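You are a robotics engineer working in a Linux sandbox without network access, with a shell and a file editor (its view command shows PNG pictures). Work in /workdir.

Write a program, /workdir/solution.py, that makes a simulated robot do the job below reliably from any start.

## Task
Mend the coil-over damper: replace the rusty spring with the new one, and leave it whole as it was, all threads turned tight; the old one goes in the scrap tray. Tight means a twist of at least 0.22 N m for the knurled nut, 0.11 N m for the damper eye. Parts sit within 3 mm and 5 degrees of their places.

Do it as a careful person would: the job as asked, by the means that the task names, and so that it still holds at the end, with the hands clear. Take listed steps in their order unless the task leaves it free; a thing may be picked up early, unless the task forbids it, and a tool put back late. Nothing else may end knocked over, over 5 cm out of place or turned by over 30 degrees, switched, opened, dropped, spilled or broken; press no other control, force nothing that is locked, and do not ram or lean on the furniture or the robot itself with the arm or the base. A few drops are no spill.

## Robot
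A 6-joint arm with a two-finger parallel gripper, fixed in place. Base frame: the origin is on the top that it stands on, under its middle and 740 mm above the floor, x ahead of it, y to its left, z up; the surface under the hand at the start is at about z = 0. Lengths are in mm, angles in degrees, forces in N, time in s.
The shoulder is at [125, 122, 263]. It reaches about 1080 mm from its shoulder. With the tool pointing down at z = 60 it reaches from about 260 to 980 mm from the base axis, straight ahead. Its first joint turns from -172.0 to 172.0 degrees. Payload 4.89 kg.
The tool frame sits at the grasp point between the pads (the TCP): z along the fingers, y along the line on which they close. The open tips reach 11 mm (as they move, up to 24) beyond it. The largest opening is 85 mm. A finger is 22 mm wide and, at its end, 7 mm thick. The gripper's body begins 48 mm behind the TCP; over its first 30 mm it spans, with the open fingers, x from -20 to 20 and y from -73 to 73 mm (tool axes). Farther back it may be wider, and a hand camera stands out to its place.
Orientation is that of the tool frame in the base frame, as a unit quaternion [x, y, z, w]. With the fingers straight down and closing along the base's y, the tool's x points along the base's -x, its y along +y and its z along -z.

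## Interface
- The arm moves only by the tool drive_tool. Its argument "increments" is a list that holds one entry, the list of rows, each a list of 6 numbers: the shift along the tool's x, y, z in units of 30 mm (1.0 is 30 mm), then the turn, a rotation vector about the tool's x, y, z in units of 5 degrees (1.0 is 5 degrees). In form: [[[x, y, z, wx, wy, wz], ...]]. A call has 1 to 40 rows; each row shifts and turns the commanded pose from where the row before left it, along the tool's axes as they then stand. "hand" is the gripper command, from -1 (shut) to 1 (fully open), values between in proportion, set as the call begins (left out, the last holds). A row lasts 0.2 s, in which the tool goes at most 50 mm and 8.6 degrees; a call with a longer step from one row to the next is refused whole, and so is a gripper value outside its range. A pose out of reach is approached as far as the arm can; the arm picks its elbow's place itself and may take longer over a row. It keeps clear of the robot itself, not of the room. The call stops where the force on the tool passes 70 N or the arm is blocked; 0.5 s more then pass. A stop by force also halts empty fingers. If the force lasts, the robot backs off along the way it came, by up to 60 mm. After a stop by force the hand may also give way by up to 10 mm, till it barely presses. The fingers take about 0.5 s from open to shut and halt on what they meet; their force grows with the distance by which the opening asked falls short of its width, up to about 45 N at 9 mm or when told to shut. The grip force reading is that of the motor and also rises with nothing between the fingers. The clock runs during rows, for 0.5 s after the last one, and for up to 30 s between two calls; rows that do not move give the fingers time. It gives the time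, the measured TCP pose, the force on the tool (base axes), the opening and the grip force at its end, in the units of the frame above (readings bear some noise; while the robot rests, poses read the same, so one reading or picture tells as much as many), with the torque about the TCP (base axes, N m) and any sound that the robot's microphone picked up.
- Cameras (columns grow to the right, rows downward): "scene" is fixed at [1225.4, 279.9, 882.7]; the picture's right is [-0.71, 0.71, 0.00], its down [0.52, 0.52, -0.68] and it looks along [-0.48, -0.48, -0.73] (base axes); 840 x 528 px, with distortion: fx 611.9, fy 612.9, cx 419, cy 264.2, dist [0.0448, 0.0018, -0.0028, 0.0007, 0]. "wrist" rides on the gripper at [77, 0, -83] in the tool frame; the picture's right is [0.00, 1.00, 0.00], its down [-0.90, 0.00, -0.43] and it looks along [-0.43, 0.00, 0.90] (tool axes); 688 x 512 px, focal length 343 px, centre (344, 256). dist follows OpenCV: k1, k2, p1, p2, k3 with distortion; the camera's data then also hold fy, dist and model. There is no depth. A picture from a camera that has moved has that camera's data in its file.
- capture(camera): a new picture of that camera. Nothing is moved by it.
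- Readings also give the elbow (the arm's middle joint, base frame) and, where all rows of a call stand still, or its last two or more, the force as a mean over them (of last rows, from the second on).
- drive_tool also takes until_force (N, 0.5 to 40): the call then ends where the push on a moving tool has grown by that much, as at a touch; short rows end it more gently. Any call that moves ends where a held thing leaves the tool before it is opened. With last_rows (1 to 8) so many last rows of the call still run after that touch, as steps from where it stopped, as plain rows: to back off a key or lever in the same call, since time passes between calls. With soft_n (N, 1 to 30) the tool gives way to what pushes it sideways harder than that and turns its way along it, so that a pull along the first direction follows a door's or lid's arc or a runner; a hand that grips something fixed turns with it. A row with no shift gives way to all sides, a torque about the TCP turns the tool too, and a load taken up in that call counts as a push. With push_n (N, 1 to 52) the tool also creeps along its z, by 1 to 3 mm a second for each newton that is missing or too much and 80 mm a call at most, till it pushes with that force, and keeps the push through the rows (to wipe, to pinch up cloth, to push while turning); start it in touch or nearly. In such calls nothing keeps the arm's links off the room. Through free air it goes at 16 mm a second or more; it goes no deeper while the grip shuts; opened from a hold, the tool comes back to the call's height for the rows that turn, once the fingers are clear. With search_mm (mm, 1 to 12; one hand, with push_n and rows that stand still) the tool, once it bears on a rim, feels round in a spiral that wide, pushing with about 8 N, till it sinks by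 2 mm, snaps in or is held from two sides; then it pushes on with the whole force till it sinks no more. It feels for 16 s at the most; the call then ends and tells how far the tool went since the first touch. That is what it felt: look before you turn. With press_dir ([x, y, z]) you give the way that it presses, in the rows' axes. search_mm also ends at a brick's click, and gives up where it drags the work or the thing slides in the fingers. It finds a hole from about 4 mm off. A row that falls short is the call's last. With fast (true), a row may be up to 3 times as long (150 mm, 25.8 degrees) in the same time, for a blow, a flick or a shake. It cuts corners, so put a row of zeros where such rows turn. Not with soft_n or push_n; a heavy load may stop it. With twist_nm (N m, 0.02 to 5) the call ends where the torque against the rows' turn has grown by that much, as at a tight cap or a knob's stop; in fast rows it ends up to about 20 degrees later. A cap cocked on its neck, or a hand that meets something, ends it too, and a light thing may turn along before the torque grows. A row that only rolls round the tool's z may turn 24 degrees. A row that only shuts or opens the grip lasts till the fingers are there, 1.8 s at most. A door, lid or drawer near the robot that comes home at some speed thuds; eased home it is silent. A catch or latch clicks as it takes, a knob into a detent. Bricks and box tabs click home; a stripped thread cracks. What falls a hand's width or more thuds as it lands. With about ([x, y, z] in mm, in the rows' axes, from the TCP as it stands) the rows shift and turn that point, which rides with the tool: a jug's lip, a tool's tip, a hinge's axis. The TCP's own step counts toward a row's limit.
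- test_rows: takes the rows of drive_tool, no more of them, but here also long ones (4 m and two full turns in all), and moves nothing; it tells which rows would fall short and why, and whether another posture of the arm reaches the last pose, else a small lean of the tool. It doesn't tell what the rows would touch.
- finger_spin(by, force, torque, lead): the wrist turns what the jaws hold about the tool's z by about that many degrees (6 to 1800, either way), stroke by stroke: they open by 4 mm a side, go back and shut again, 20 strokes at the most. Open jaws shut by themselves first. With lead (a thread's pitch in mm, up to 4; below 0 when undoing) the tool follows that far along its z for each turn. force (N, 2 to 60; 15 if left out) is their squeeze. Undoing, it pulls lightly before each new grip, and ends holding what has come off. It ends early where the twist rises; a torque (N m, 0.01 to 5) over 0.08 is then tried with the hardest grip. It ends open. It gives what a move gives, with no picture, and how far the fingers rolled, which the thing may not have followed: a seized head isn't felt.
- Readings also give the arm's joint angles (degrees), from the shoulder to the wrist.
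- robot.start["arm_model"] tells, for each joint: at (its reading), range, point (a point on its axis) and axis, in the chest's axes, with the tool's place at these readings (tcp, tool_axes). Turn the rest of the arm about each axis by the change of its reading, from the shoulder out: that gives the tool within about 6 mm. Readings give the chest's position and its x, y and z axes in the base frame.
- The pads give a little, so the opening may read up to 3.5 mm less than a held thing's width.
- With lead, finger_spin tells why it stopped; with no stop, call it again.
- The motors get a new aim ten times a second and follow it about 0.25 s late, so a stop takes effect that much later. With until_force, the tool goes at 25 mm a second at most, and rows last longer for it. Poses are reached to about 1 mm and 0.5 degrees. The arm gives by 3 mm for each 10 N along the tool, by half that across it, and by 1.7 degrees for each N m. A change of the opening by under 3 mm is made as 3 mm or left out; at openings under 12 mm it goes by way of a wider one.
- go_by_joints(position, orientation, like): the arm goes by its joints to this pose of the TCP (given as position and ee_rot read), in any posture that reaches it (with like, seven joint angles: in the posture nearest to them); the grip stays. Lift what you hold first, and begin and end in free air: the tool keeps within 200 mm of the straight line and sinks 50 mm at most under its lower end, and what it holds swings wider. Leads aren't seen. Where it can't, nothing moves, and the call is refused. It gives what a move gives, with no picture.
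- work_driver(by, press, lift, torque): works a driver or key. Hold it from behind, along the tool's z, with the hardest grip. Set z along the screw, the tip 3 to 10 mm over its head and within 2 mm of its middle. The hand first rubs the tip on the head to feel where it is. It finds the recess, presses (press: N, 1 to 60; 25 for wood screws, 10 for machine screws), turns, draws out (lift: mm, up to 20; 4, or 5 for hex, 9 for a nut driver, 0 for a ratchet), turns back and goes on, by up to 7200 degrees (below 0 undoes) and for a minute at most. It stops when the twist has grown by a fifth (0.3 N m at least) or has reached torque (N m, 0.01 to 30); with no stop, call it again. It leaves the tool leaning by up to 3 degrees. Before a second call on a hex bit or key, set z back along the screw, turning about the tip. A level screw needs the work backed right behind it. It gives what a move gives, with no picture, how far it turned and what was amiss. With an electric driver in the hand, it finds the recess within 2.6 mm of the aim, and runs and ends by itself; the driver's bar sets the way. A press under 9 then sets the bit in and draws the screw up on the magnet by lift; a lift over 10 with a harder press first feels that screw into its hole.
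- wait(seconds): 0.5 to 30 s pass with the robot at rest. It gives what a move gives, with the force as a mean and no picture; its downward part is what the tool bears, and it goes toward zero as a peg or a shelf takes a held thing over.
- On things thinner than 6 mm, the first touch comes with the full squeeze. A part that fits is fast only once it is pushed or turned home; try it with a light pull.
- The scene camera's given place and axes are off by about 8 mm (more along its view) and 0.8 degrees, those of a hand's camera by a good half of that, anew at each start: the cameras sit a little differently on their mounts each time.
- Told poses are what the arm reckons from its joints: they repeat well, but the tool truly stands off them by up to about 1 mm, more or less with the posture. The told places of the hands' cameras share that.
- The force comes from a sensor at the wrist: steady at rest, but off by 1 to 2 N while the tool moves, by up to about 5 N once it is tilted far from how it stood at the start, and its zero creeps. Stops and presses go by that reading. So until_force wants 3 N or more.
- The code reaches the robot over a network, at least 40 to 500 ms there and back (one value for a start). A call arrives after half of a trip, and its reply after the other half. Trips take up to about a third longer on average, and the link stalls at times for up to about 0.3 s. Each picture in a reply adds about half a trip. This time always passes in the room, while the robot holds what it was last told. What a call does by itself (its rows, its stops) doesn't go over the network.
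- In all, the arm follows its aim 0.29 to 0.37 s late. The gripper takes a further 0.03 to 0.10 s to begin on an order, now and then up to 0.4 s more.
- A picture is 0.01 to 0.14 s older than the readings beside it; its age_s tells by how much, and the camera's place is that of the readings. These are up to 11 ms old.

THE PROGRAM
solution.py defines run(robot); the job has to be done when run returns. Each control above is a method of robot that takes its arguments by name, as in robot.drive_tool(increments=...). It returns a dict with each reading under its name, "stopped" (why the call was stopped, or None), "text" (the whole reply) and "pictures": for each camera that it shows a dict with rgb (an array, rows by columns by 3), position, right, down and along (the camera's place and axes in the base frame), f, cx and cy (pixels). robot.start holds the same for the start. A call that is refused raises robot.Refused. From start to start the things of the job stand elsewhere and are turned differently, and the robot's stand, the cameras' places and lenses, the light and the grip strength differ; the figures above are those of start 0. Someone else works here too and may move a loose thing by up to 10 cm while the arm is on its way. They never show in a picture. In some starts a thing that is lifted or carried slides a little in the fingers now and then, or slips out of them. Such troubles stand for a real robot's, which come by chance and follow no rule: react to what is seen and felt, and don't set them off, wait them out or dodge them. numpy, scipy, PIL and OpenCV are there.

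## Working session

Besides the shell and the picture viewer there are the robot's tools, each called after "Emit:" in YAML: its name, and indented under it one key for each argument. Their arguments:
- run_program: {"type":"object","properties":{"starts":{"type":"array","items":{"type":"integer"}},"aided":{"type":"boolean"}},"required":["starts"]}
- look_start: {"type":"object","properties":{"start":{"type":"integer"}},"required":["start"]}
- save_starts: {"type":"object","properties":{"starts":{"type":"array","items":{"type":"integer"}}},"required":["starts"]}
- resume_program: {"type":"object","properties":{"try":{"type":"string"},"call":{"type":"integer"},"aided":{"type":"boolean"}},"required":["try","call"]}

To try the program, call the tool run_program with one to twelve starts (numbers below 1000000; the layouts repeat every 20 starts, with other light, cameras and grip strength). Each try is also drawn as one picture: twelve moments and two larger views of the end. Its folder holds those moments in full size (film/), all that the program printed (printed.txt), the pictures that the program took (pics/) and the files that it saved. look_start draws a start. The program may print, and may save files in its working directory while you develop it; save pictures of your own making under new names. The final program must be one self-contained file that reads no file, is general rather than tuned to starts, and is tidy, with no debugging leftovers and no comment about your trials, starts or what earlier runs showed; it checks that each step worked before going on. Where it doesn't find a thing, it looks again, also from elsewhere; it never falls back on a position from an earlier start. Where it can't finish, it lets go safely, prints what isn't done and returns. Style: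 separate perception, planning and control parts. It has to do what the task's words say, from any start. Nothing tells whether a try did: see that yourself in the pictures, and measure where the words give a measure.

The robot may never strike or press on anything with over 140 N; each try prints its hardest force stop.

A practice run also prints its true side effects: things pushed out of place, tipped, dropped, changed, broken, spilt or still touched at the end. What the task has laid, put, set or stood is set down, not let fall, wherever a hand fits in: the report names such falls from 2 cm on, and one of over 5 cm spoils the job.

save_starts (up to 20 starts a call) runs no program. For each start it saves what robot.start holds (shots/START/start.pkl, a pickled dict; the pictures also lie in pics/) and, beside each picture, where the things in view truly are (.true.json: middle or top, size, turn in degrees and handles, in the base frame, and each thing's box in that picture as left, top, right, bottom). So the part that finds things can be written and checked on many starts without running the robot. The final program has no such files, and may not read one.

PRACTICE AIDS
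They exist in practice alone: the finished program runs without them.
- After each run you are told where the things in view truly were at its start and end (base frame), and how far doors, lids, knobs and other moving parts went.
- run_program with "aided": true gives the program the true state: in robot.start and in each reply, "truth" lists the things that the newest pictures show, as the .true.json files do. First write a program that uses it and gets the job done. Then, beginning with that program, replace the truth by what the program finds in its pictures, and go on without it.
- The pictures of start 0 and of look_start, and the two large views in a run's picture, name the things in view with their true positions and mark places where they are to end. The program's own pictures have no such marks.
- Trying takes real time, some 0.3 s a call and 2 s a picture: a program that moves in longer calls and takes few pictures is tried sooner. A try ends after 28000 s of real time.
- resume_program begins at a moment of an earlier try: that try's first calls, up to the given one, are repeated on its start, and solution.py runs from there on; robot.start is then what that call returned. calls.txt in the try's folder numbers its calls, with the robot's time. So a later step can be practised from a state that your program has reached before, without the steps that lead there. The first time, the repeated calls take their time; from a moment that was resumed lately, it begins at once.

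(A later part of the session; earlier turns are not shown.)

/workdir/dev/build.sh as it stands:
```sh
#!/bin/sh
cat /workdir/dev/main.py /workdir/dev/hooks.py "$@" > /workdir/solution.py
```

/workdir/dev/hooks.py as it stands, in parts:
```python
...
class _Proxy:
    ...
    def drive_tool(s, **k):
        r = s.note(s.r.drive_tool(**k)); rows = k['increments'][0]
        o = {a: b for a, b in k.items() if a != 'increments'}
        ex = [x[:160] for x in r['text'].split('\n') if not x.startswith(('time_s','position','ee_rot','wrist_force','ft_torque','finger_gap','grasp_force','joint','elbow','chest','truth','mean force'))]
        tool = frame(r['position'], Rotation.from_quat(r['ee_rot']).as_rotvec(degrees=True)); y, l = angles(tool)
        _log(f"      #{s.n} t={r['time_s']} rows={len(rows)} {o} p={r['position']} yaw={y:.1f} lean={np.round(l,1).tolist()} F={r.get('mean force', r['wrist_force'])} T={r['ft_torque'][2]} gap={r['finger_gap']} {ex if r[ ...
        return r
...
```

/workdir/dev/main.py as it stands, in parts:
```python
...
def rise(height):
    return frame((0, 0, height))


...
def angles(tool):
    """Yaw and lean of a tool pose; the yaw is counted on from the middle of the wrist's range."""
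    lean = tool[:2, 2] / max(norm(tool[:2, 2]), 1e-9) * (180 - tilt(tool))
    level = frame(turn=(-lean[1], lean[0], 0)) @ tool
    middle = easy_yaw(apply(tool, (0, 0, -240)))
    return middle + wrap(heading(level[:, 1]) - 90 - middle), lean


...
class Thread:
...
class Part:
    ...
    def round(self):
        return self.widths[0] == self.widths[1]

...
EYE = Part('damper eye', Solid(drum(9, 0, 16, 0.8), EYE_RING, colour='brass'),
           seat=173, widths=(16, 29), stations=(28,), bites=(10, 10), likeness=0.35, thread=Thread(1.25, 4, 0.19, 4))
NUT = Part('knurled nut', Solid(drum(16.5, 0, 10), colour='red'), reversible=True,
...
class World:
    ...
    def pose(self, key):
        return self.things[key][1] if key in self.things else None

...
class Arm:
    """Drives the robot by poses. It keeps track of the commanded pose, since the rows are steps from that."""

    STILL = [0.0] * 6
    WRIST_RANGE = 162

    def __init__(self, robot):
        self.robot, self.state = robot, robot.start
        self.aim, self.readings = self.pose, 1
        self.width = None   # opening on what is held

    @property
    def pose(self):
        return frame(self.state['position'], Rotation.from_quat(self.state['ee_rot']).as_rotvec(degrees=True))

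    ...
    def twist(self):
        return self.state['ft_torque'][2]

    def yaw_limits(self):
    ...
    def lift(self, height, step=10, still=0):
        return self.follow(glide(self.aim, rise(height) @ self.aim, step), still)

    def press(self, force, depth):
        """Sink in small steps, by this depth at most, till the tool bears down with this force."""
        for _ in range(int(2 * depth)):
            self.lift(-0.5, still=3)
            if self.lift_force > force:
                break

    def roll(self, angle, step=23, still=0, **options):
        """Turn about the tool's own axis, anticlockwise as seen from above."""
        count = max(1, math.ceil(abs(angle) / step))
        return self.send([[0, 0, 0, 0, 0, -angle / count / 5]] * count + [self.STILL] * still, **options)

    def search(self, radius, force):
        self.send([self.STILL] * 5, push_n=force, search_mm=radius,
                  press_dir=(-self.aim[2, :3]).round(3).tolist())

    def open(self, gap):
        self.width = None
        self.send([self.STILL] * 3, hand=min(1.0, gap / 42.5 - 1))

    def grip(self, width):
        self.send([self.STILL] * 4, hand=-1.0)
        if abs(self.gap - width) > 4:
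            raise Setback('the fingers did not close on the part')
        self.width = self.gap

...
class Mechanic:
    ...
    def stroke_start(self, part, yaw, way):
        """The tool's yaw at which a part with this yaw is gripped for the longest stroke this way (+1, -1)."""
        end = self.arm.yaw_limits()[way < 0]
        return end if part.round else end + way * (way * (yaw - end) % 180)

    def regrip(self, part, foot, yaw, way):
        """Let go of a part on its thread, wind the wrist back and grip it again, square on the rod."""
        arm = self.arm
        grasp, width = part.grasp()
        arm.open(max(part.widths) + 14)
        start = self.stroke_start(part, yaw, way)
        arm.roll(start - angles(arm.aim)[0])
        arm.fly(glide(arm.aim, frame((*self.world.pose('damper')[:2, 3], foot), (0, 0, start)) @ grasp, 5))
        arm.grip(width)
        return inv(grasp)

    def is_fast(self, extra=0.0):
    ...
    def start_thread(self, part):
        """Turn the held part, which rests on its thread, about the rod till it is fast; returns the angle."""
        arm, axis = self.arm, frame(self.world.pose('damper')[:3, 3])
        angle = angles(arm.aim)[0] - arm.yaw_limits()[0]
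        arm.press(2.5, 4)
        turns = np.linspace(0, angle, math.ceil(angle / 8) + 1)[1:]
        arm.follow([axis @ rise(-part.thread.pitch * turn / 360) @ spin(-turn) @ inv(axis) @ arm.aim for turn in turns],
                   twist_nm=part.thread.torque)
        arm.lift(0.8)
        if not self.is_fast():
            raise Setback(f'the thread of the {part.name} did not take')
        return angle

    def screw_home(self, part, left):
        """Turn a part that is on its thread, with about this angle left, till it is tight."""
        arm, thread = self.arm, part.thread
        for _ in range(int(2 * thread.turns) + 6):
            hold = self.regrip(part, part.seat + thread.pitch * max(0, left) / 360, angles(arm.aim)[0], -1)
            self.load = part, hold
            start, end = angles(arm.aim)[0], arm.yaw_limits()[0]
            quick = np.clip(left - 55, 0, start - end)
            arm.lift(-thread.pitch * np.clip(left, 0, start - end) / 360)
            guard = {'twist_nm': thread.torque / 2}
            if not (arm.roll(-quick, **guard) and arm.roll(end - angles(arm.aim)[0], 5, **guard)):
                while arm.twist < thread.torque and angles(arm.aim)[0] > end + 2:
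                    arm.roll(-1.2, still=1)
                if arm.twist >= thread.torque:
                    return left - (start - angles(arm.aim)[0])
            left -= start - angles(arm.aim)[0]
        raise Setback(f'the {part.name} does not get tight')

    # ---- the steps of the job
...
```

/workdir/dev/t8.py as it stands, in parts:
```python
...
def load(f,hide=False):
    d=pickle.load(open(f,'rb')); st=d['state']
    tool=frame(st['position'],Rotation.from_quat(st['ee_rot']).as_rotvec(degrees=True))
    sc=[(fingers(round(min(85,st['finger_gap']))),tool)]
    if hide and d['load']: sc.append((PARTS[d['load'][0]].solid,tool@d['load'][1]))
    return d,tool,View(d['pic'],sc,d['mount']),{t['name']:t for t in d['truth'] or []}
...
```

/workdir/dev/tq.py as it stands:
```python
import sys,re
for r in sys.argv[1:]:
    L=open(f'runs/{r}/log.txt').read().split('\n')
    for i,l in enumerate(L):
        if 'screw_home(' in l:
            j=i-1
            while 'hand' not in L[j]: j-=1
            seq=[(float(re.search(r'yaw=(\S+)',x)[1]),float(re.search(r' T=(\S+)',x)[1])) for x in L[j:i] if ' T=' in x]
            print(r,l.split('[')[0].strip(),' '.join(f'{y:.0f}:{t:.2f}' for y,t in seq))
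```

```bash
cd /workdir && grep -n "screw_home(knurled" runs/015_start49/log.txt; awk '/start_thread\(knurled/{f=1} f{print} /screw_home\(knurled/{exit}' runs/015_start49/log.txt | tail -28 | cut -c1-175; grep -n -B14 -A12 '!! start_thread' runs/015_start35/log.txt | cut -c1-175
```

```text
478:  screw_home(knurled nut) -> -19.18 [0.1s]
      #289 t=614.5 rows=4 {'hand': -1.0} p=[809.9, -155.3, 189.4] yaw=140.2 lean=[-0.3, -0.0] F=[-0.58, 0.07, 0.56] T=0.0 gap=33.6 
      #290 t=615.7 rows=1 {} p=[809.9, -155.3, 189.4] yaw=140.2 lean=[-0.3, -0.0] F=[-0.8, 0.3, 2.9] T=0.0 gap=33.6 
      #291 t=619.7 rows=15 {'twist_nm': 0.19} p=[809.7, -155.3, 188.1] yaw=-183.9 lean=[-0.1, -0.1] F=[-0.6, -0.2, 0.4] T=0.03 gap=33.6 
      #292 t=620.9 rows=1 {'twist_nm': 0.19} p=[809.7, -155.3, 188.1] yaw=-183.9 lean=[-0.1, -0.1] F=[-0.58, -0.31, 0.3] T=0.0 gap=33.6 
      #293 t=622.7 rows=3 {'hand': 0.10588235294117654} p=[809.7, -155.3, 188.0] yaw=-183.9 lean=[-0.1, -0.1] F=[-0.61, -0.43, 0.3] T=-0.01 gap=46.7 
      #294 t=626.6 rows=15 {} p=[809.8, -155.2, 187.7] yaw=140.3 lean=[-0.1, 0.0] F=[-0.4, -0.3, 0.4] T=0.0 gap=46.7 
      #295 t=628.0 rows=2 {} p=[809.8, -155.2, 187.6] yaw=140.3 lean=[-0.1, 0.0] F=[-0.6, -0.2, 0.1] T=0.0 gap=46.7 
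      #296 t=630.0 rows=4 {'hand': -1.0} p=[809.7, -155.3, 187.8] yaw=140.3 lean=[-0.1, 0.0] F=[-0.44, -0.29, 0.33] T=-0.01 gap=33.9 
      #297 t=631.2 rows=1 {} p=[809.7, -155.3, 187.8] yaw=140.3 lean=[-0.1, 0.0] F=[-0.4, -0.4, 0.5] T=-0.01 gap=33.9 
      #298 t=633.8 rows=8 {'twist_nm': 0.19} p=[810.0, -155.3, 187.0] yaw=-20.8 lean=[0.0, -0.0] F=[-0.2, -0.4, 0.1] T=0.02 gap=33.9 
      #299 t=637.2 rows=33 {'twist_nm': 0.19} p=[809.9, -155.4, 186.8] yaw=-75.9 lean=[0.0, -0.0] F=[-0.3, -0.4, 0.6] T=-0.14 gap=33.9 ['stopped in row 13: the torque grew by 
      #300 t=638.6 rows=2 {} p=[810.0, -155.4, 186.8] yaw=-76.0 lean=[-0.2, -0.0] F=[0.2, 0.1, 0.2] T=0.16 gap=33.9 
      #301 t=640.0 rows=2 {} p=[810.0, -155.4, 186.7] yaw=-77.1 lean=[-0.2, -0.0] F=[-1.1, -0.2, 0.8] T=0.2 gap=33.9 
      #302 t=641.4 rows=2 {} p=[809.9, -155.3, 186.7] yaw=-78.4 lean=[-0.1, -0.1] F=[-1.0, -0.1, 0.0] T=0.21 gap=33.9 
      #303 t=642.8 rows=2 {} p=[810.0, -155.3, 186.7] yaw=-79.7 lean=[-0.2, -0.0] F=[-0.8, 0.4, 0.1] T=0.19 gap=33.6 
      #304 t=644.2 rows=2 {} p=[809.9, -155.3, 186.7] yaw=-80.7 lean=[-0.1, 0.1] F=[-0.8, 0.3, 0.8] T=0.14 gap=33.6 
      #305 t=645.5 rows=2 {} p=[809.9, -155.2, 186.7] yaw=-82.1 lean=[-0.1, -0.1] F=[-0.8, 0.2, -0.3] T=0.11 gap=33.6 
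      #306 t=647.0 rows=2 {} p=[809.9, -155.2, 186.7] yaw=-83.2 lean=[-0.1, -0.1] F=[-0.5, 0.0, 0.7] T=0.08 gap=33.6 
      #307 t=648.3 rows=2 {} p=[809.9, -155.2, 186.6] yaw=-84.7 lean=[-0.2, -0.0] F=[-0.7, -0.6, 0.3] T=0.06 gap=33.1 
      #308 t=649.7 rows=2 {} p=[809.9, -155.2, 186.6] yaw=-85.8 lean=[-0.2, -0.0] F=[-0.3, -0.5, 0.7] T=0.04 gap=33.1 
      #309 t=651.1 rows=2 {} p=[810.0, -155.1, 186.6] yaw=-86.9 lean=[-0.2, -0.0] F=[-0.3, -0.4, 1.0] T=0.11 gap=33.1 
      #310 t=652.5 rows=2 {} p=[810.0, -155.1, 186.6] yaw=-88.1 lean=[0.0, -0.0] F=[-0.5, -0.5, 0.4] T=0.21 gap=32.8 
      #311 t=653.9 rows=2 {} p=[810.0, -155.1, 186.6] yaw=-89.2 lean=[-0.2, -0.0] F=[-0.8, -0.7, 0.4] T=0.25 gap=32.8 
      #312 t=655.3 rows=2 {} p=[810.0, -155.0, 186.6] yaw=-90.4 lean=[-0.1, 0.1] F=[-0.6, -1.1, 0.7] T=0.3 gap=32.8 
      #313 t=656.6 rows=2 {} p=[810.0, -155.0, 186.6] yaw=-91.5 lean=[-0.1, 0.1] F=[-0.7, -0.8, 0.4] T=0.29 gap=32.8 
      #314 t=658.0 rows=2 {} p=[810.0, -154.9, 186.6] yaw=-92.4 lean=[-0.1, 0.1] F=[-0.9, -0.7, 0.5] T=0.3 gap=32.8 
      #315 t=659.4 rows=2 {} p=[810.0, -154.9, 186.6] yaw=-93.5 lean=[-0.1, 0.1] F=[-1.4, -0.6, -0.1] T=0.38 gap=33.1 
  screw_home(knurled nut) -> -19.18 [0.1s]
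650-  check_hold(damper eye) -> None [0.0s]
651-      #451 t=818.7 rows=2 {} p=[810.3, -153.3, 232.5] yaw=-3.4 lean=[1.4, -0.0] F=[0.0, -0.2, -0.9] T=0.04 gap=15.9 
652-  carry(damper eye) -> None [0.1s]
653-      #452 t=820.3 rows=4 {'until_force': 4} p=[810.3, -153.3, 224.5] yaw=-3.4 lean=[1.4, -0.0] F=[0.0, 0.1, -1.2] T=0.03 gap=15.9 
654-      #453 t=822.2 rows=11 {'until_force': 3} p=[810.0, -153.5, 218.8] yaw=-3.4 lean=[1.3, -0.2] F=[-0.7, -0.7, -2.6] T=0.02 gap=15.9 ["stopped in row 7: the force on the 
655-  lower(damper eye) -> True [0.0s] foot 178.2
656-      #454 t=823.8 rows=4 {} p=[809.9, -153.5, 218.8] yaw=-3.4 lean=[1.3, -0.2] F=[-0.83, -0.16, -1.02] T=0.0 gap=15.9 
657-      #455 t=825.4 rows=4 {} p=[809.9, -153.6, 218.8] yaw=-3.4 lean=[1.4, -0.0] F=[-0.77, -0.14, -0.62] T=0.0 gap=15.9 
658-      #456 t=827.0 rows=4 {} p=[809.9, -153.6, 218.8] yaw=-3.4 lean=[1.4, -0.0] F=[-0.93, -0.05, 1.7] T=0.02 gap=15.9 
659-      #457 t=828.6 rows=4 {} p=[809.9, -153.6, 218.8] yaw=-3.4 lean=[1.4, -0.0] F=[-0.98, -0.03, 1.9] T=0.03 gap=15.9 
660-      #458 t=830.2 rows=4 {} p=[809.9, -153.6, 218.7] yaw=-3.4 lean=[1.4, -0.0] F=[-1.46, 0.11, 3.75] T=0.03 gap=15.9 
661-      #459 t=835.6 rows=23 {'twist_nm': 0.19} p=[810.2, -153.7, 218.2] yaw=-183.6 lean=[-1.4, 0.2] F=[-7.2, -1.0, 3.3] T=0.05 gap=15.9 
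662-      #460 t=836.6 rows=1 {} p=[810.2, -153.7, 218.2] yaw=-183.6 lean=[-1.3, 0.2] F=[-7.3, -0.9, 3.2] T=0.04 gap=15.9 
663-      #461 t=838.3 rows=4 {} p=[810.2, -153.7, 218.2] yaw=-183.6 lean=[-1.4, 0.2] F=[-5.71, -1.35, -2.31] T=0.04 gap=15.9 
664:  !! start_thread: the thread of the damper eye did not take
665-  !! fit: the thread of the damper eye did not take
666-== recover () at call 461
667-      #462 t=839.9 rows=4 {} p=[810.2, -153.7, 218.2] yaw=-183.6 lean=[-1.4, 0.2] F=[-4.72, -1.64, -6.13] T=0.04 gap=15.9 
668-      #463 t=840.8 rows=1 {} p=[810.2, -153.7, 218.2] yaw=-183.6 lean=[-1.4, 0.2] F=[-5.5, -1.2, -2.3] T=0.03 gap=15.9 
669-      #464 t=842.9 rows=3 {'hand': -0.24941176470588233} p=[810.2, -153.7, 218.2] yaw=-183.6 lean=[-1.4, 0.2] F=[-0.17, -0.07, -0.11] T=0.02 gap=31.6 
670-      #465 t=844.7 rows=5 {} p=[811.4, -153.0, 260.9] yaw=-183.6 lean=[-0.9, 0.3] F=[-0.3, -0.3, -1.2] T=0.01 gap=31.6 
671-  recover() -> None [0.0s]
672-== fit (damper eye) at call 465
673-  transfer(damper eye) -> Plan(tool=<[809.5, -153.7, 219.6] yaw -184 lean [0.0, 0.0]> gap=42) [0.0s]
674-  transfer(damper eye) -> Plan(tool=<[809.5, -153.7, 219.6] yaw -184 lean [0.0, 0.0]> gap=42) [0.0s]
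675-      #466 t=846.3 rows=3 {'hand': -0.0117647058823529} p=[811.4, -153.0, 260.9] yaw=-183.6 lean=[-0.9, 0.3] F=[-0.34, -0.36, -1.43] T=0.01 gap=41.5 
676-      #467 t=847.5 rows=2 {} p=[810.2, -153.4, 259.8] yaw=-183.7 lean=[0.2, 0.1] F=[0.4, -0.3, -0.9] T=0.03 gap=41.5 
```

```bash
cd /workdir && python - <<'E'
import pickle,glob,re,numpy as np
d=pickle.load(open('runs/015_start34/v055.pkl','rb'))
print(d['state'].keys()); print(d['state']['text'])
d=pickle.load(open('runs/015_start34/v051.pkl','rb'))
print(d['state']['text'])
for f in sorted(glob.glob('runs/015_*/log.txt')):
    L=open(f).read().split('\n')
    op=[float(re.search(r' T=(\S+)',l)[1]) for l in L if 'rows=3 {\'hand\'' in l]
    mv=[float(re.search(r' T=(\S+)',l)[1]) for i,l in enumerate(L) if i and 'rows=3 {\'hand\'' in L[i-1] and ' T=' in l]
    print(f, 'open: last8', op[-9:-1], 'sd of diffs', np.round(np.diff(op).std()/1.41,3), np.round(np.diff(mv).std()/1.41,3))
E
python dev/tq.py $(for d in runs/*; do [ -f $d/log.txt ] && basename $d; done) 2>/dev/null | grep "damper eye" | awk '{m=0; for(i=6;i<=NF;i++){split($i,a,":"); if(a[2]+0>m)m=a[2]+0}; print m}' | sort -n | tail -5
python dev/tq.py $(for d in runs/*; do [ -f $d/log.txt ] && basename $d; done) 2>/dev/null | grep "nut" | awk '{m=0; for(i=6;i<=NF;i++){split($i,a,":"); if(a[2]+0>m)m=a[2]+0}; print m}' | sort -n | tail -5; ls runs | head -50 | tr '\n' ' '
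```

```text
dict_keys(['stopped', 'text', 'time_s', 'position', 'ee_rot', 'wrist_force', 'ft_torque', 'finger_gap', 'grasp_force', 'joint angles', 'elbow', "joints allow a turn about the tool's z of", 'chest position', 'chest axes'])
time_s: 674.8
position: [760.0, -154.2, 254.8]
ee_rot: [0.145, 0.989, -0.001, -0.001]
wrist_force: [-0.1, -0.4, -0.4]
ft_torque: [0.08, -0.03, 0.04]
finger_gap: 31.6
grasp_force: 0.0
joint angles: [-23.2, 33.1, 0.0, 75.0, 108.0, 90.2, -6.5]
elbow: [275.8, -84.9, 619.1]
joints allow a turn about the tool's z of: [180.0, -160.0]
chest position: [0.1, 0.1, 263.1]
chest axes: [[1.0, 0.0, 0.0], [0.0, 1.0, 0.0], [0.0, 0.0, 1.0]]
time_s: 546.7
position: [581.1, -195.4, 42.3]
ee_rot: [0.267, 0.964, 0.001, -0.001]
wrist_force: [0.6, -0.7, 0.1]
ft_torque: [0.15, 0.1, 0.03]
finger_gap: 42.0
grasp_force: 0.2
joint angles: [-34.5, 33.4, 0.0, 114.7, 147.9, 90.0, -3.5]
elbow: [256.9, -126.9, 618.0]
joints allow a turn about the tool's z of: [170.0, -170.0]
chest position: [0.1, 0.1, 263.1]
chest axes: [[1.0, 0.0, 0.0], [0.0, 1.0, 0.0], [0.0, 0.0, 1.0]]
runs/015_start30/log.txt open: last8 [-0.01, -0.02, -0.02, 0.0, 0.0, 0.01, -0.01, -0.02] sd of diffs 0.019 0.015
runs/015_start31/log.txt open: last8 [0.0, 0.02, 0.01, 0.01, 0.01, 0.01, 0.02, -0.01] sd of diffs 0.015 0.014
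runs/015_start32/log.txt open: last8 [0.0, 0.0, 0.0, 0.0, 0.01, 0.0, 0.02, 0.01] sd of diffs 0.011 0.013
runs/015_start33/log.txt open: last8 [0.02, 0.02, 0.02, 0.03, 0.03, 0.01, 0.02, 0.02] sd of diffs 0.012 0.014
runs/015_start34/log.txt open: last8 [0.04, 0.06, 0.04, 0.04, 0.05, 0.07, 0.03, 0.04] sd of diffs 0.011 0.01
runs/015_start35/log.txt open: last8 [0.03, 0.04, 0.02, 0.02, 0.02, 0.02, 0.04, 0.02] sd of diffs 0.009 0.011
runs/015_start37/log.txt open: last8 [-0.01, 0.01, 0.0, 0.01, 0.0, 0.0, 0.0, -0.01] sd of diffs 0.013 0.015
runs/015_start39/log.txt open: last8 [-0.01, -0.02, -0.03, -0.02, -0.03, -0.02, -0.02, -0.02] sd of diffs 0.007 0.008
runs/015_start47/log.txt open: last8 [-0.03, -0.02, -0.02, -0.01, -0.01, -0.01, -0.02, -0.02] sd of diffs 0.01 0.011
runs/015_start48/log.txt open: last8 [-0.01, 0.02, -0.01, -0.01, 0.0, 0.0, 0.01, 0.02] sd of diffs 0.021 0.02
runs/015_start49/log.txt open: last8 [-0.03, 0.01, -0.01, -0.01, 0.0, 0.0, 0.0, 0.0] sd of diffs 0.012 0.011
runs/015_start56/log.txt open: last8 [0.01, 0.0, 0.02, 0.01, 0.0, 0.0, 0.0, 0.01] sd of diffs 0.009 0.011
0.21
0.21
0.21
0.21
0.61
0.51
0.52
0.53
0.54
0.56
002_start0 003_start0 004_start0 005_start0 006_start0 007_start0 008_start0 009_start1 009_start15 009_start2 009_start4 009_start8 009_start9 010_start0 010_start1 010_start8 011_start0 011_start1 011_start15 011_start8 012_start17 012_start2 012_start3 012_start4 012_start5 012_start6 012_start7 012_start9 013_start10 013_start11 013_start12 013_start13 013_start14 013_start17 013_start3 013_start5 014_start20 014_start21 014_start22 014_start23 014_start24 014_start25 014_start26 014_start27 014_start28 014_start29 014_start36 014_start38 015_start30 015_start31 
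```

View /workdir/runs/015_start37/film.png

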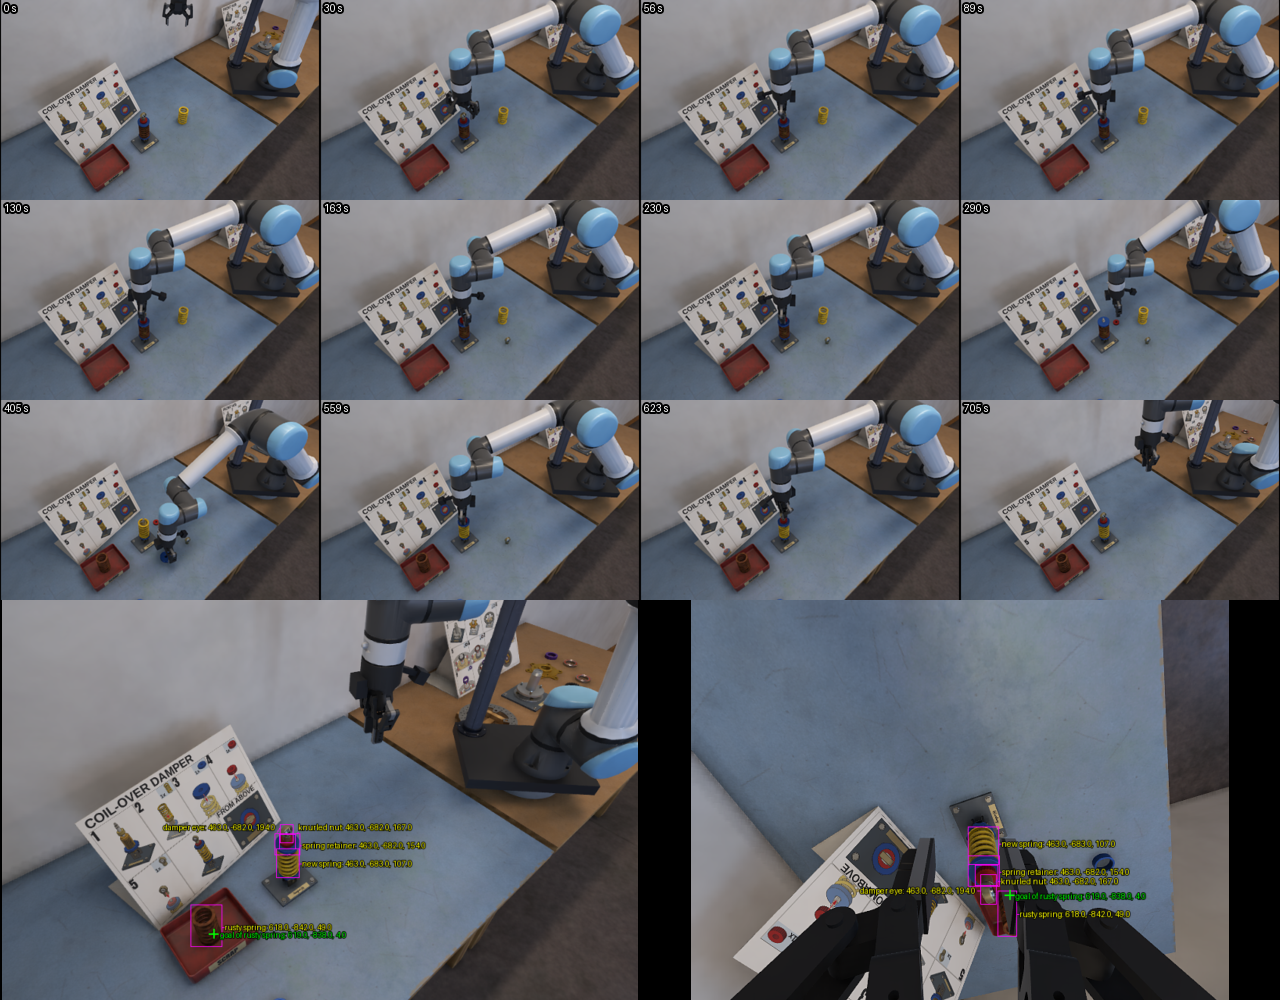

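```bash
cd /workdir && cp dev/main.py dev/main_v3.py && python - <<'E'
p='dev/main.py'; s=open(p).read()
def rep(a,b):
    global s
    assert s.count(a)==1,(a,s.count(a))
    s=s.replace(a,b)
rep("thread=Thread(1.25, 4, 0.19, 4))","thread=Thread(1.25, 4, 0.2, 4))")
rep("""        self.width = None   # opening on what is held
""","""        self.width = None       # opening on what is held
        self.idle_twist = 0.0   # what the torque sensor reads with nothing touched
""")
rep("""        return self.state['ft_torque'][2]
""","""        return self.state['ft_torque'][2] - self.idle_twist

    def tare(self):
        \"\"\"With nothing touched: follow the creeping zero of the torque sensor.\"\"\"
        self.idle_twist += self.twist / 4
""")
rep('''    def press(self, force, depth):
        """Sink in small steps, by this depth at most, till the tool bears down with this force."""
        for _ in range(int(2 * depth)):
            self.lift(-0.5, still=3)
            if self.lift_force > force:
                break
''','''    def bear(self, force):
        """Sink or rise in small steps, by 4 mm at most, till the tool bears down with about this force."""
        way = 1 if self.lift_force > force else -1
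        for _ in range(8):
            self.lift(0.5 * way, still=3)
            if way * (force - self.lift_force) > 0:
                break
        self.aim = rise(self.pose[2, 3] - self.GIVE * force - self.aim[2, 3]) @ self.aim
''')
rep("""    WRIST_RANGE = 162
""","""    WRIST_RANGE = 162
    GIVE = 0.3  # mm for each newton along the tool
""")
rep("""        arm.open(max(part.widths) + 14)
        start = self.stroke_start(part, yaw, way)
""","""        arm.open(max(part.widths) + 14)
        arm.tare()
        start = self.stroke_start(part, yaw, way)
""")
rep("""@ grasp, 5))
        arm.grip(width)
""","""@ grasp, 5))
        arm.tare()
        arm.grip(width)
""")
rep("        arm.press(2.5, 4)\n","        arm.bear(2.5)\n")
rep("        arm.lift(0.8)\n","        arm.bear(0)\n")
rep("""        arm, thread = self.arm, part.thread
        for _ in range(int(2 * thread.turns) + 6):
            hold = self.regrip(part, part.seat""","""        arm, thread, snug = self.arm, part.thread, False
        for _ in range(int(2 * thread.turns) + 6):
            hold = self.regrip(part, part.seat""")
rep("""            if not (arm.roll(-quick, **guard) and""","""            if snug or not (arm.roll(-quick, **guard) and""")
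rep("""            left -= start - angles(arm.aim)[0]
""","""            left -= start - angles(arm.aim)[0]
            snug = left < 40 and arm.twist > 0.4 * thread.torque
""")
open(p,'w').write(s)
h=open('dev/hooks.py').read()
h=h.replace("""T={r['ft_torque'][2]} gap""","""T={r['ft_torque'][2]} Z={_M[0].arm.idle_twist:.3f} gap""")
open('dev/hooks.py','w').write(h)
E
awk 'length>120' dev/main.py; sh dev/build.sh; for r in 015_start37 015_start56; do echo $r; grep -n -B6 -A3 '!! .*slipped' runs/$r/log.txt | grep -v '^--' | cut -c1-170 | head -40; done
```

```text
015_start37
183-      #142 picture v014
184-  measure_hold(knurled nut) -> <[-0.0, 0.1, 24.9] yaw 0 lean [-0.0, -0.0]> [0.0s]
185-  check_hold(knurled nut) -> None [0.0s]
186-  take(knurled nut) -> None [0.4s]
187-  choose(knurled nut) -> <[303.7, -622.6, 0.0] head -60.0 tilt 0.0> [0.0s]
188-      #143 t=266.2 rows=24 {} p=[330.6, -631.7, 122.0] yaw=-34.8 lean=[0.2, -0.2] F=[-0.2, 0.4, -0.1] T=0.02 gap=0.0 ['heard: thud', 'stopped in row 19: the held thin
189:  !! carry: the part slipped out of the fingers
190:  !! remove: the part slipped out of the fingers
191-== recover () at call 143
192-      #145 t=272.3 rows=3 {'hand': -0.7176470588235294} p=[330.7, -631.7, 122.0] yaw=-34.7 lean=[0.2, -0.2] F=[-0.11, 0.52, 0.01] T=0.01 gap=12.1 
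193-      #146 t=273.8 rows=4 {} p=[330.4, -631.4, 221.9] yaw=-34.7 lean=[0.2, -0.2] F=[-0.2, -0.5, 0.4] T=-0.01 gap=12.1 
230-      #162 picture v020
231-  measure_hold(spring retainer) -> <[-0.7, -0.1, 27.0] yaw -270 lean [1.0, 0.0]> [0.0s]
232-  check_hold(spring retainer) -> None [0.0s]
233-  take(spring retainer) -> None [0.3s]
234-  choose(spring retainer) -> <[553.7, -562.6, 0.0] head -150.0 tilt 0.0> [0.0s]
235-      #163 t=304.5 rows=16 {} p=[553.3, -561.6, 69.2] yaw=-59.9 lean=[-0.5, 0.8] F=[-0.4, -0.1, -0.2] T=0.01 gap=0.0 ['heard: thud', 'stopped in row 16: the held thin
236:  !! carry: the part slipped out of the fingers
237:  !! remove: the part slipped out of the fingers
238-== recover () at call 163
239-      #165 t=310.6 rows=3 {'hand': -0.7176470588235294} p=[553.3, -561.6, 69.2] yaw=-60.0 lean=[-0.5, 0.8] F=[-0.38, -0.01, 0.03] T=0.01 gap=12.1 
240-      #166 t=312.1 rows=4 {} p=[553.4, -561.4, 169.3] yaw=-60.0 lean=[-0.5, 0.8] F=[-0.7, -0.4, -0.2] T=-0.02 gap=12.1 
015_start56
223-      #161 picture v020
224-  measure_hold(spring retainer) -> <[-0.4, 0.1, 26.1] yaw 90 lean [0.0, -0.0]> [0.0s]
225-  check_hold(spring retainer) -> None [0.0s]
226-  take(spring retainer) -> None [0.3s]
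227-  choose(spring retainer) -> <[799.8, -5.5, 0.0] head -105.0 tilt 0.0> [0.0s]
228-      #162 t=302.4 rows=16 {} p=[799.8, -10.4, 98.3] yaw=-14.9 lean=[-0.4, -0.1] F=[0.2, -0.5, 0.4] T=0.02 gap=0.0 ['heard: thud', 'stopped in row 14: the held thing 
229:  !! carry: the part slipped out of the fingers
230:  !! remove: the part slipped out of the fingers
231-== recover () at call 162
232-      #164 t=308.5 rows=3 {'hand': -0.7176470588235294} p=[799.8, -10.4, 98.2] yaw=-14.9 lean=[-0.3, 0.0] F=[0.21, -0.28, 0.48] T=0.02 gap=12.0 
233-      #165 t=310.1 rows=4 {} p=[799.7, -10.1, 198.3] yaw=-14.9 lean=[-0.2, 0.0] F=[0.2, 0.0, -0.2] T=0.01 gap=12.0 
359-      #222 picture v040
360-  measure_hold(spring retainer) -> <[0.6, 0.2, 26.5] yaw 90 lean [-0.0, -0.0]> [0.0s]
361-  check_hold(spring retainer) -> None [0.1s]
362-  take(spring retainer) -> None [0.6s]
363-  choose(spring retainer) -> <[809.8, -155.5, 146.0] head -119.8 tilt 0.0> [0.0s]
364-      #223 t=413.3 rows=15 {} p=[817.2, -41.3, 144.5] yaw=-20.6 lean=[0.2, 0.1] F=[0.0, 0.4, -0.1] T=0.0 gap=0.0 ['stopped in row 5: the held thing left the tool; the
365:  !! carry: the part slipped out of the fingers
366:  !! fit: the part slipped out of the fingers
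367-== recover () at call 223
368-      #225 t=419.5 rows=3 {'hand': -0.7176470588235294} p=[817.2, -41.3, 144.6] yaw=-20.6 lean=[0.1, 0.1] F=[0.09, 0.28, -0.1] T=0.0 gap=12.0 
369-      #226 t=421.0 rows=4 {} p=[817.3, -41.2, 244.5] yaw=-20.6 lean=[0.2, 0.1] F=[0.1, 0.0, -0.2] T=0.0 gap=12.0 
```

Emit:
run_program:
  starts: [54,55,40,41,42,43,44,45,46,57,58,59]

```text
start 54: the program ran to its end; ended at 784 s after 454 calls; force stops 0; side effects: none; picture: runs/016_start54/film.png
truly, at the start (base frame, mm): new spring middle [667.0, -92.0, 45.0], turned 84.0 degrees; spring retainer middle [760.0, -155.0, 154.0], turned 180.0 degrees; knurled nut middle [760.0, -155.0, 167.0], turned -180.0 degrees; damper eye middle [760.0, -155.0, 194.0], turned 180.0 degrees; rusty spring middle [760.0, -155.0, 107.0], turned 180.0 degrees; scrap tray top [980.0, -155.0, 4.0], turned 180.0 degrees
truly, at the end (base frame, mm): new spring middle [760.0, -155.0, 107.0], turned 71.0 degrees; spring retainer middle [760.0, -155.0, 154.0], turned 165.0 degrees; knurled nut middle [760.0, -155.0, 167.0], turned -36.0 degrees; damper eye middle [760.0, -155.0, 194.0], turned 177.0 degrees; rusty spring middle [982.0, -155.0, 49.0], turned -180.0 degrees
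Setback: the part slipped out of the fingers.
Setback: the part slipped out of the fingers.
The damper is mended and the rusty spring is in the scrap tray.

start 55: the program ran to its end; ended at 823 s after 430 calls; force stops 0; side effects: none; picture: runs/016_start55/film.png
truly, at the start (base frame, mm): new spring middle [890.0, -174.0, 45.0], turned 108.0 degrees; spring retainer middle [810.0, -155.0, 154.0], turned 180.0 degrees; knurled nut middle [810.0, -155.0, 167.0], turned -180.0 degrees; damper eye middle [810.0, -155.0, 194.0], turned 180.0 degrees; rusty spring middle [810.0, -155.0, 107.0], turned 180.0 degrees; scrap tray top [1030.0, -155.0, 4.0], turned 180.0 degrees
truly, at the end (base frame, mm): new spring middle [809.0, -154.0, 107.0], turned 136.0 degrees; spring retainer middle [810.0, -155.0, 154.0], turned -139.0 degrees; knurled nut middle [810.0, -155.0, 167.0], turned -78.0 degrees; damper eye middle [810.0, -155.0, 194.0], turned -179.0 degrees; rusty spring middle [1005.0, -154.0, 49.0], turned -180.0 degrees; scrap tray top [1030.0, -155.0, 4.0], turned 180.0 degrees; leaflet middle [734.0, -404.0, 133.0], turned -161.0 degrees
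Setback: the part slipped out of the fingers.
The damper is mended and the rusty spring is in the scrap tray.

start 40: the program ran to its end; ended at 692 s after 396 calls; force stops 0; side effects: none; picture: runs/016_start40/film.png
truly, at the start (base frame, mm): new spring middle [620.0, -234.0, 45.0], turned -122.0 degrees; spring retainer middle [810.0, -155.0, 154.0], turned 180.0 degrees; knurled nut middle [810.0, -155.0, 167.0], turned 180.0 degrees; damper eye middle [810.0, -155.0, 194.0], turned 180.0 degrees; rusty spring middle [810.0, -155.0, 107.0], turned 180.0 degrees; scrap tray top [1030.0, -155.0, 4.0], turned 180.0 degrees
truly, at the end (base frame, mm): new spring middle [810.0, -155.0, 107.0], turned -128.0 degrees; spring retainer middle [810.0, -155.0, 154.0], turned 165.0 degrees; knurled nut middle [810.0, -155.0, 167.0], turned -84.0 degrees; damper eye middle [810.0, -155.0, 194.0], turned 178.0 degrees; rusty spring middle [1010.0, -156.0, 49.0], turned 180.0 degrees
The damper is mended and the rusty spring is in the scrap tray.

start 41: the program ran to its end; ended at 739 s after 422 calls; force stops 0; side effects: none; picture: runs/016_start41/film.png
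truly, at the start (base frame, mm): new spring middle [873.0, -232.0, 45.0], turned 87.0 degrees; spring retainer middle [810.0, -155.0, 154.0], turned 180.0 degrees; knurled nut middle [810.0, -155.0, 167.0], turned 180.0 degrees; damper eye middle [810.0, -155.0, 194.0], turned 180.0 degrees; rusty spring middle [810.0, -155.0, 107.0], turned 180.0 degrees; scrap tray top [1030.0, -155.0, 4.0], turned 180.0 degrees
truly, at the end (base frame, mm): new spring middle [810.0, -155.0, 107.0], turned 56.0 degrees; spring retainer middle [810.0, -155.0, 154.0], turned 165.0 degrees; knurled nut middle [810.0, -155.0, 167.0], turned -83.0 degrees; damper eye middle [810.0, -155.0, 194.0], turned 179.0 degrees; rusty spring middle [1008.0, -155.0, 49.0], turned -179.0 degrees; scrap tray top [1030.0, -155.0, 4.0], turned 180.0 degrees
The damper is mended and the rusty spring is in the scrap tray.

start 42: the program ran to its end; ended at 773 s after 390 calls; force stops 0; side effects: none; picture: runs/016_start42/film.png
truly, at the start (base frame, mm): new spring middle [726.0, -62.0, 45.0], turned -7.0 degrees; spring retainer middle [810.0, -155.0, 154.0], turned 180.0 degrees; knurled nut middle [810.0, -155.0, 167.0], turned 180.0 degrees; damper eye middle [810.0, -155.0, 194.0], turned 180.0 degrees; rusty spring middle [810.0, -155.0, 107.0], turned 180.0 degrees; scrap tray top [1030.0, -155.0, 4.0], turned 180.0 degrees
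truly, at the end (base frame, mm): new spring middle [810.0, -156.0, 107.0], turned -21.0 degrees; spring retainer middle [810.0, -155.0, 154.0], turned -180.0 degrees; knurled nut middle [810.0, -155.0, 167.0], turned -93.0 degrees; damper eye middle [810.0, -155.0, 194.0], turned -179.0 degrees; rusty spring middle [1008.0, -156.0, 49.0], turned 180.0 degrees
The damper is mended and the rusty spring is in the scrap tray.

start 43: the program ran to its end; ended at 708 s after 400 calls; force stops 0; side effects: none; picture: runs/016_start43/film.png
truly, at the start (base frame, mm): new spring middle [688.0, -204.0, 45.0], turned 62.0 degrees; spring retainer middle [810.0, -205.0, 154.0], turned 180.0 degrees; knurled nut middle [810.0, -205.0, 167.0], turned -180.0 degrees; damper eye middle [810.0, -205.0, 194.0], turned 180.0 degrees; rusty spring middle [810.0, -205.0, 107.0], turned 180.0 degrees; scrap tray top [1030.0, -205.0, 4.0], turned 180.0 degrees
truly, at the end (base frame, mm): new spring middle [810.0, -205.0, 107.0], turned 64.0 degrees; spring retainer middle [810.0, -205.0, 154.0], turned 165.0 degrees; knurled nut middle [810.0, -205.0, 167.0], turned -73.0 degrees; damper eye middle [810.0, -205.0, 194.0], turned 175.0 degrees; rusty spring middle [1005.0, -203.0, 49.0], turned -164.0 degrees; scrap tray top [1030.0, -205.0, 4.0], turned 180.0 degrees
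The damper is mended and the rusty spring is in the scrap tray.

start 44: the program ran to its end; ended at 685 s after 390 calls; force stops 0; side effects: none; picture: runs/016_start44/film.png
truly, at the start (base frame, mm): new spring middle [574.0, -364.0, 45.0], turned 57.0 degrees; spring retainer middle [760.0, -155.0, 154.0], turned 180.0 degrees; knurled nut middle [760.0, -155.0, 167.0], turned -180.0 degrees; damper eye middle [760.0, -155.0, 194.0], turned 180.0 degrees; rusty spring middle [760.0, -155.0, 107.0], turned 180.0 degrees; scrap tray top [980.0, -155.0, 4.0], turned 180.0 degrees
truly, at the end (base frame, mm): new spring middle [759.0, -155.0, 107.0], turned 70.0 degrees; spring retainer middle [760.0, -155.0, 154.0], turned 164.0 degrees; knurled nut middle [760.0, -155.0, 167.0], turned -79.0 degrees; damper eye middle [760.0, -155.0, 194.0], turned 179.0 degrees; rusty spring middle [982.0, -157.0, 49.0], turned -179.0 degrees; scrap tray top [980.0, -155.0, 4.0], turned -180.0 degrees
The damper is mended and the rusty spring is in the scrap tray.

start 45: the program ran to its end; ended at 784 s after 402 calls; force stops 0; side effects: none; picture: runs/016_start45/film.png
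truly, at the start (base frame, mm): new spring middle [680.0, -186.0, 45.0], turned 88.0 degrees; spring retainer middle [810.0, -155.0, 154.0], turned 180.0 degrees; knurled nut middle [810.0, -155.0, 167.0], turned -180.0 degrees; damper eye middle [810.0, -155.0, 194.0], turned 180.0 degrees; rusty spring middle [810.0, -155.0, 107.0], turned 180.0 degrees; scrap tray top [1030.0, -155.0, 4.0], turned 180.0 degrees
truly, at the end (base frame, mm): new spring middle [810.0, -155.0, 107.0], turned 89.0 degrees; spring retainer middle [810.0, -155.0, 154.0], turned 167.0 degrees; knurled nut middle [810.0, -155.0, 167.0], turned -76.0 degrees; damper eye middle [810.0, -155.0, 194.0], turned -176.0 degrees; rusty spring middle [1006.0, -154.0, 49.0], turned -168.0 degrees; leaflet middle [712.0, -404.0, 133.0], turned -165.0 degrees
The damper is mended and the rusty spring is in the scrap tray.

start 46: the program ran to its end; ended at 1561 s after 646 calls; force stops 0; side effects: none; picture: runs/016_start46/film.png
truly, at the start (base frame, mm): new spring middle [652.0, -124.0, 45.0], turned 157.0 degrees; spring retainer middle [810.0, -155.0, 154.0], turned 180.0 degrees; knurled nut middle [810.0, -155.0, 167.0], turned -180.0 degrees; damper eye middle [810.0, -155.0, 194.0], turned 180.0 degrees; rusty spring middle [810.0, -155.0, 107.0], turned 180.0 degrees; scrap tray top [1030.0, -155.0, 4.0], turned 180.0 degrees
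truly, at the end (base frame, mm): new spring middle [652.0, -124.0, 45.0], turned 157.0 degrees; spring retainer middle [860.0, -5.0, 8.0], turned -165.0 degrees; knurled nut middle [600.0, -255.0, 5.0], turned 97.0 degrees; damper eye middle [720.0, -5.0, 21.0], turned -180.0 degrees; rusty spring middle [1101.0, -209.0, 28.0], turned -168.0 degrees; scrap tray top [1040.0, -142.0, 4.0], turned -178.0 degrees
Setback: the part slipped out of the fingers.
Setback: the part slipped out of the fingers.
Setback: the rusty spring is not to be seen.
Setback: the rusty spring is not to be seen.
Setback: the rusty spring is not to be seen.
Setback: the rusty spring is not to be seen.
Setback: the rusty spring is not to be seen.
Setback: the rusty spring is not to be seen.
Stopped: the rusty spring is not to be seen. Not done: put the rusty spring in the scrap tray; fit the new spring; fit the spring retainer; fit the knurled nut; fit the damper eye.

start 57: the program ran to its end; ended at 743 s after 407 calls; force stops 0; side effects: none; picture: runs/016_start57/film.png
truly, at the start (base frame, mm): new spring middle [317.0, -496.0, 45.0], turned -144.0 degrees; spring retainer middle [463.0, -682.0, 154.0], turned 135.0 degrees; knurled nut middle [463.0, -682.0, 167.0], turned 135.0 degrees; damper eye middle [463.0, -682.0, 194.0], turned 135.0 degrees; rusty spring middle [463.0, -682.0, 107.0], turned 135.0 degrees; scrap tray top [619.0, -838.0, 4.0], turned 135.0 degrees
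truly, at the end (base frame, mm): new spring middle [463.0, -683.0, 107.0], turned -151.0 degrees; spring retainer middle [463.0, -682.0, 154.0], turned 136.0 degrees; knurled nut middle [463.0, -682.0, 167.0], turned -138.0 degrees; damper eye middle [463.0, -682.0, 194.0], turned 130.0 degrees; rusty spring middle [620.0, -837.0, 49.0], turned 166.0 degrees
Setback: the part slipped out of the fingers.
The damper is mended and the rusty spring is in the scrap tray.

start 58: the program ran to its end; ended at 738 s after 425 calls; force stops 0; side effects: none; picture: runs/016_start58/film.png
truly, at the start (base frame, mm): new spring middle [760.0, -32.0, 45.0], turned -16.0 degrees; spring retainer middle [810.0, -205.0, 154.0], turned 180.0 degrees; knurled nut middle [810.0, -205.0, 167.0], turned -180.0 degrees; damper eye middle [810.0, -205.0, 194.0], turned 180.0 degrees; rusty spring middle [810.0, -205.0, 107.0], turned 180.0 degrees; scrap tray top [1030.0, -205.0, 4.0], turned 180.0 degrees
truly, at the end (base frame, mm): new spring middle [811.0, -206.0, 107.0], turned -32.0 degrees; spring retainer middle [810.0, -205.0, 154.0], turned 167.0 degrees; knurled nut middle [810.0, -205.0, 167.0], turned -60.0 degrees; damper eye middle [810.0, -205.0, 194.0], turned 174.0 degrees; rusty spring middle [1007.0, -206.0, 49.0], turned -165.0 degrees
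Setback: the part slipped out of the fingers.
The damper is mended and the rusty spring is in the scrap tray.

start 59: the program ran to its end; ended at 1150 s after 697 calls; force stops 0; side effects: none; picture: runs/016_start59/film.png
truly, at the start (base frame, mm): new spring middle [814.0, -69.0, 45.0], turned -93.0 degrees; spring retainer middle [760.0, -255.0, 154.0], turned 180.0 degrees; knurled nut middle [760.0, -255.0, 167.0], turned -180.0 degrees; damper eye middle [760.0, -255.0, 194.0], turned 180.0 degrees; rusty spring middle [760.0, -255.0, 107.0], turned 180.0 degrees; scrap tray top [980.0, -255.0, 4.0], turned 180.0 degrees
truly, at the end (base frame, mm): new spring middle [759.0, -255.0, 107.0], turned -107.0 degrees; spring retainer middle [760.0, -255.0, 154.0], turned -180.0 degrees; knurled nut middle [760.0, -255.0, 167.0], turned -41.0 degrees; damper eye middle [760.0, -255.0, 194.0], turned 179.0 degrees; rusty spring middle [981.0, -257.0, 49.0], turned -180.0 degrees
The damper is mended and the rusty spring is in the scrap tray.
```

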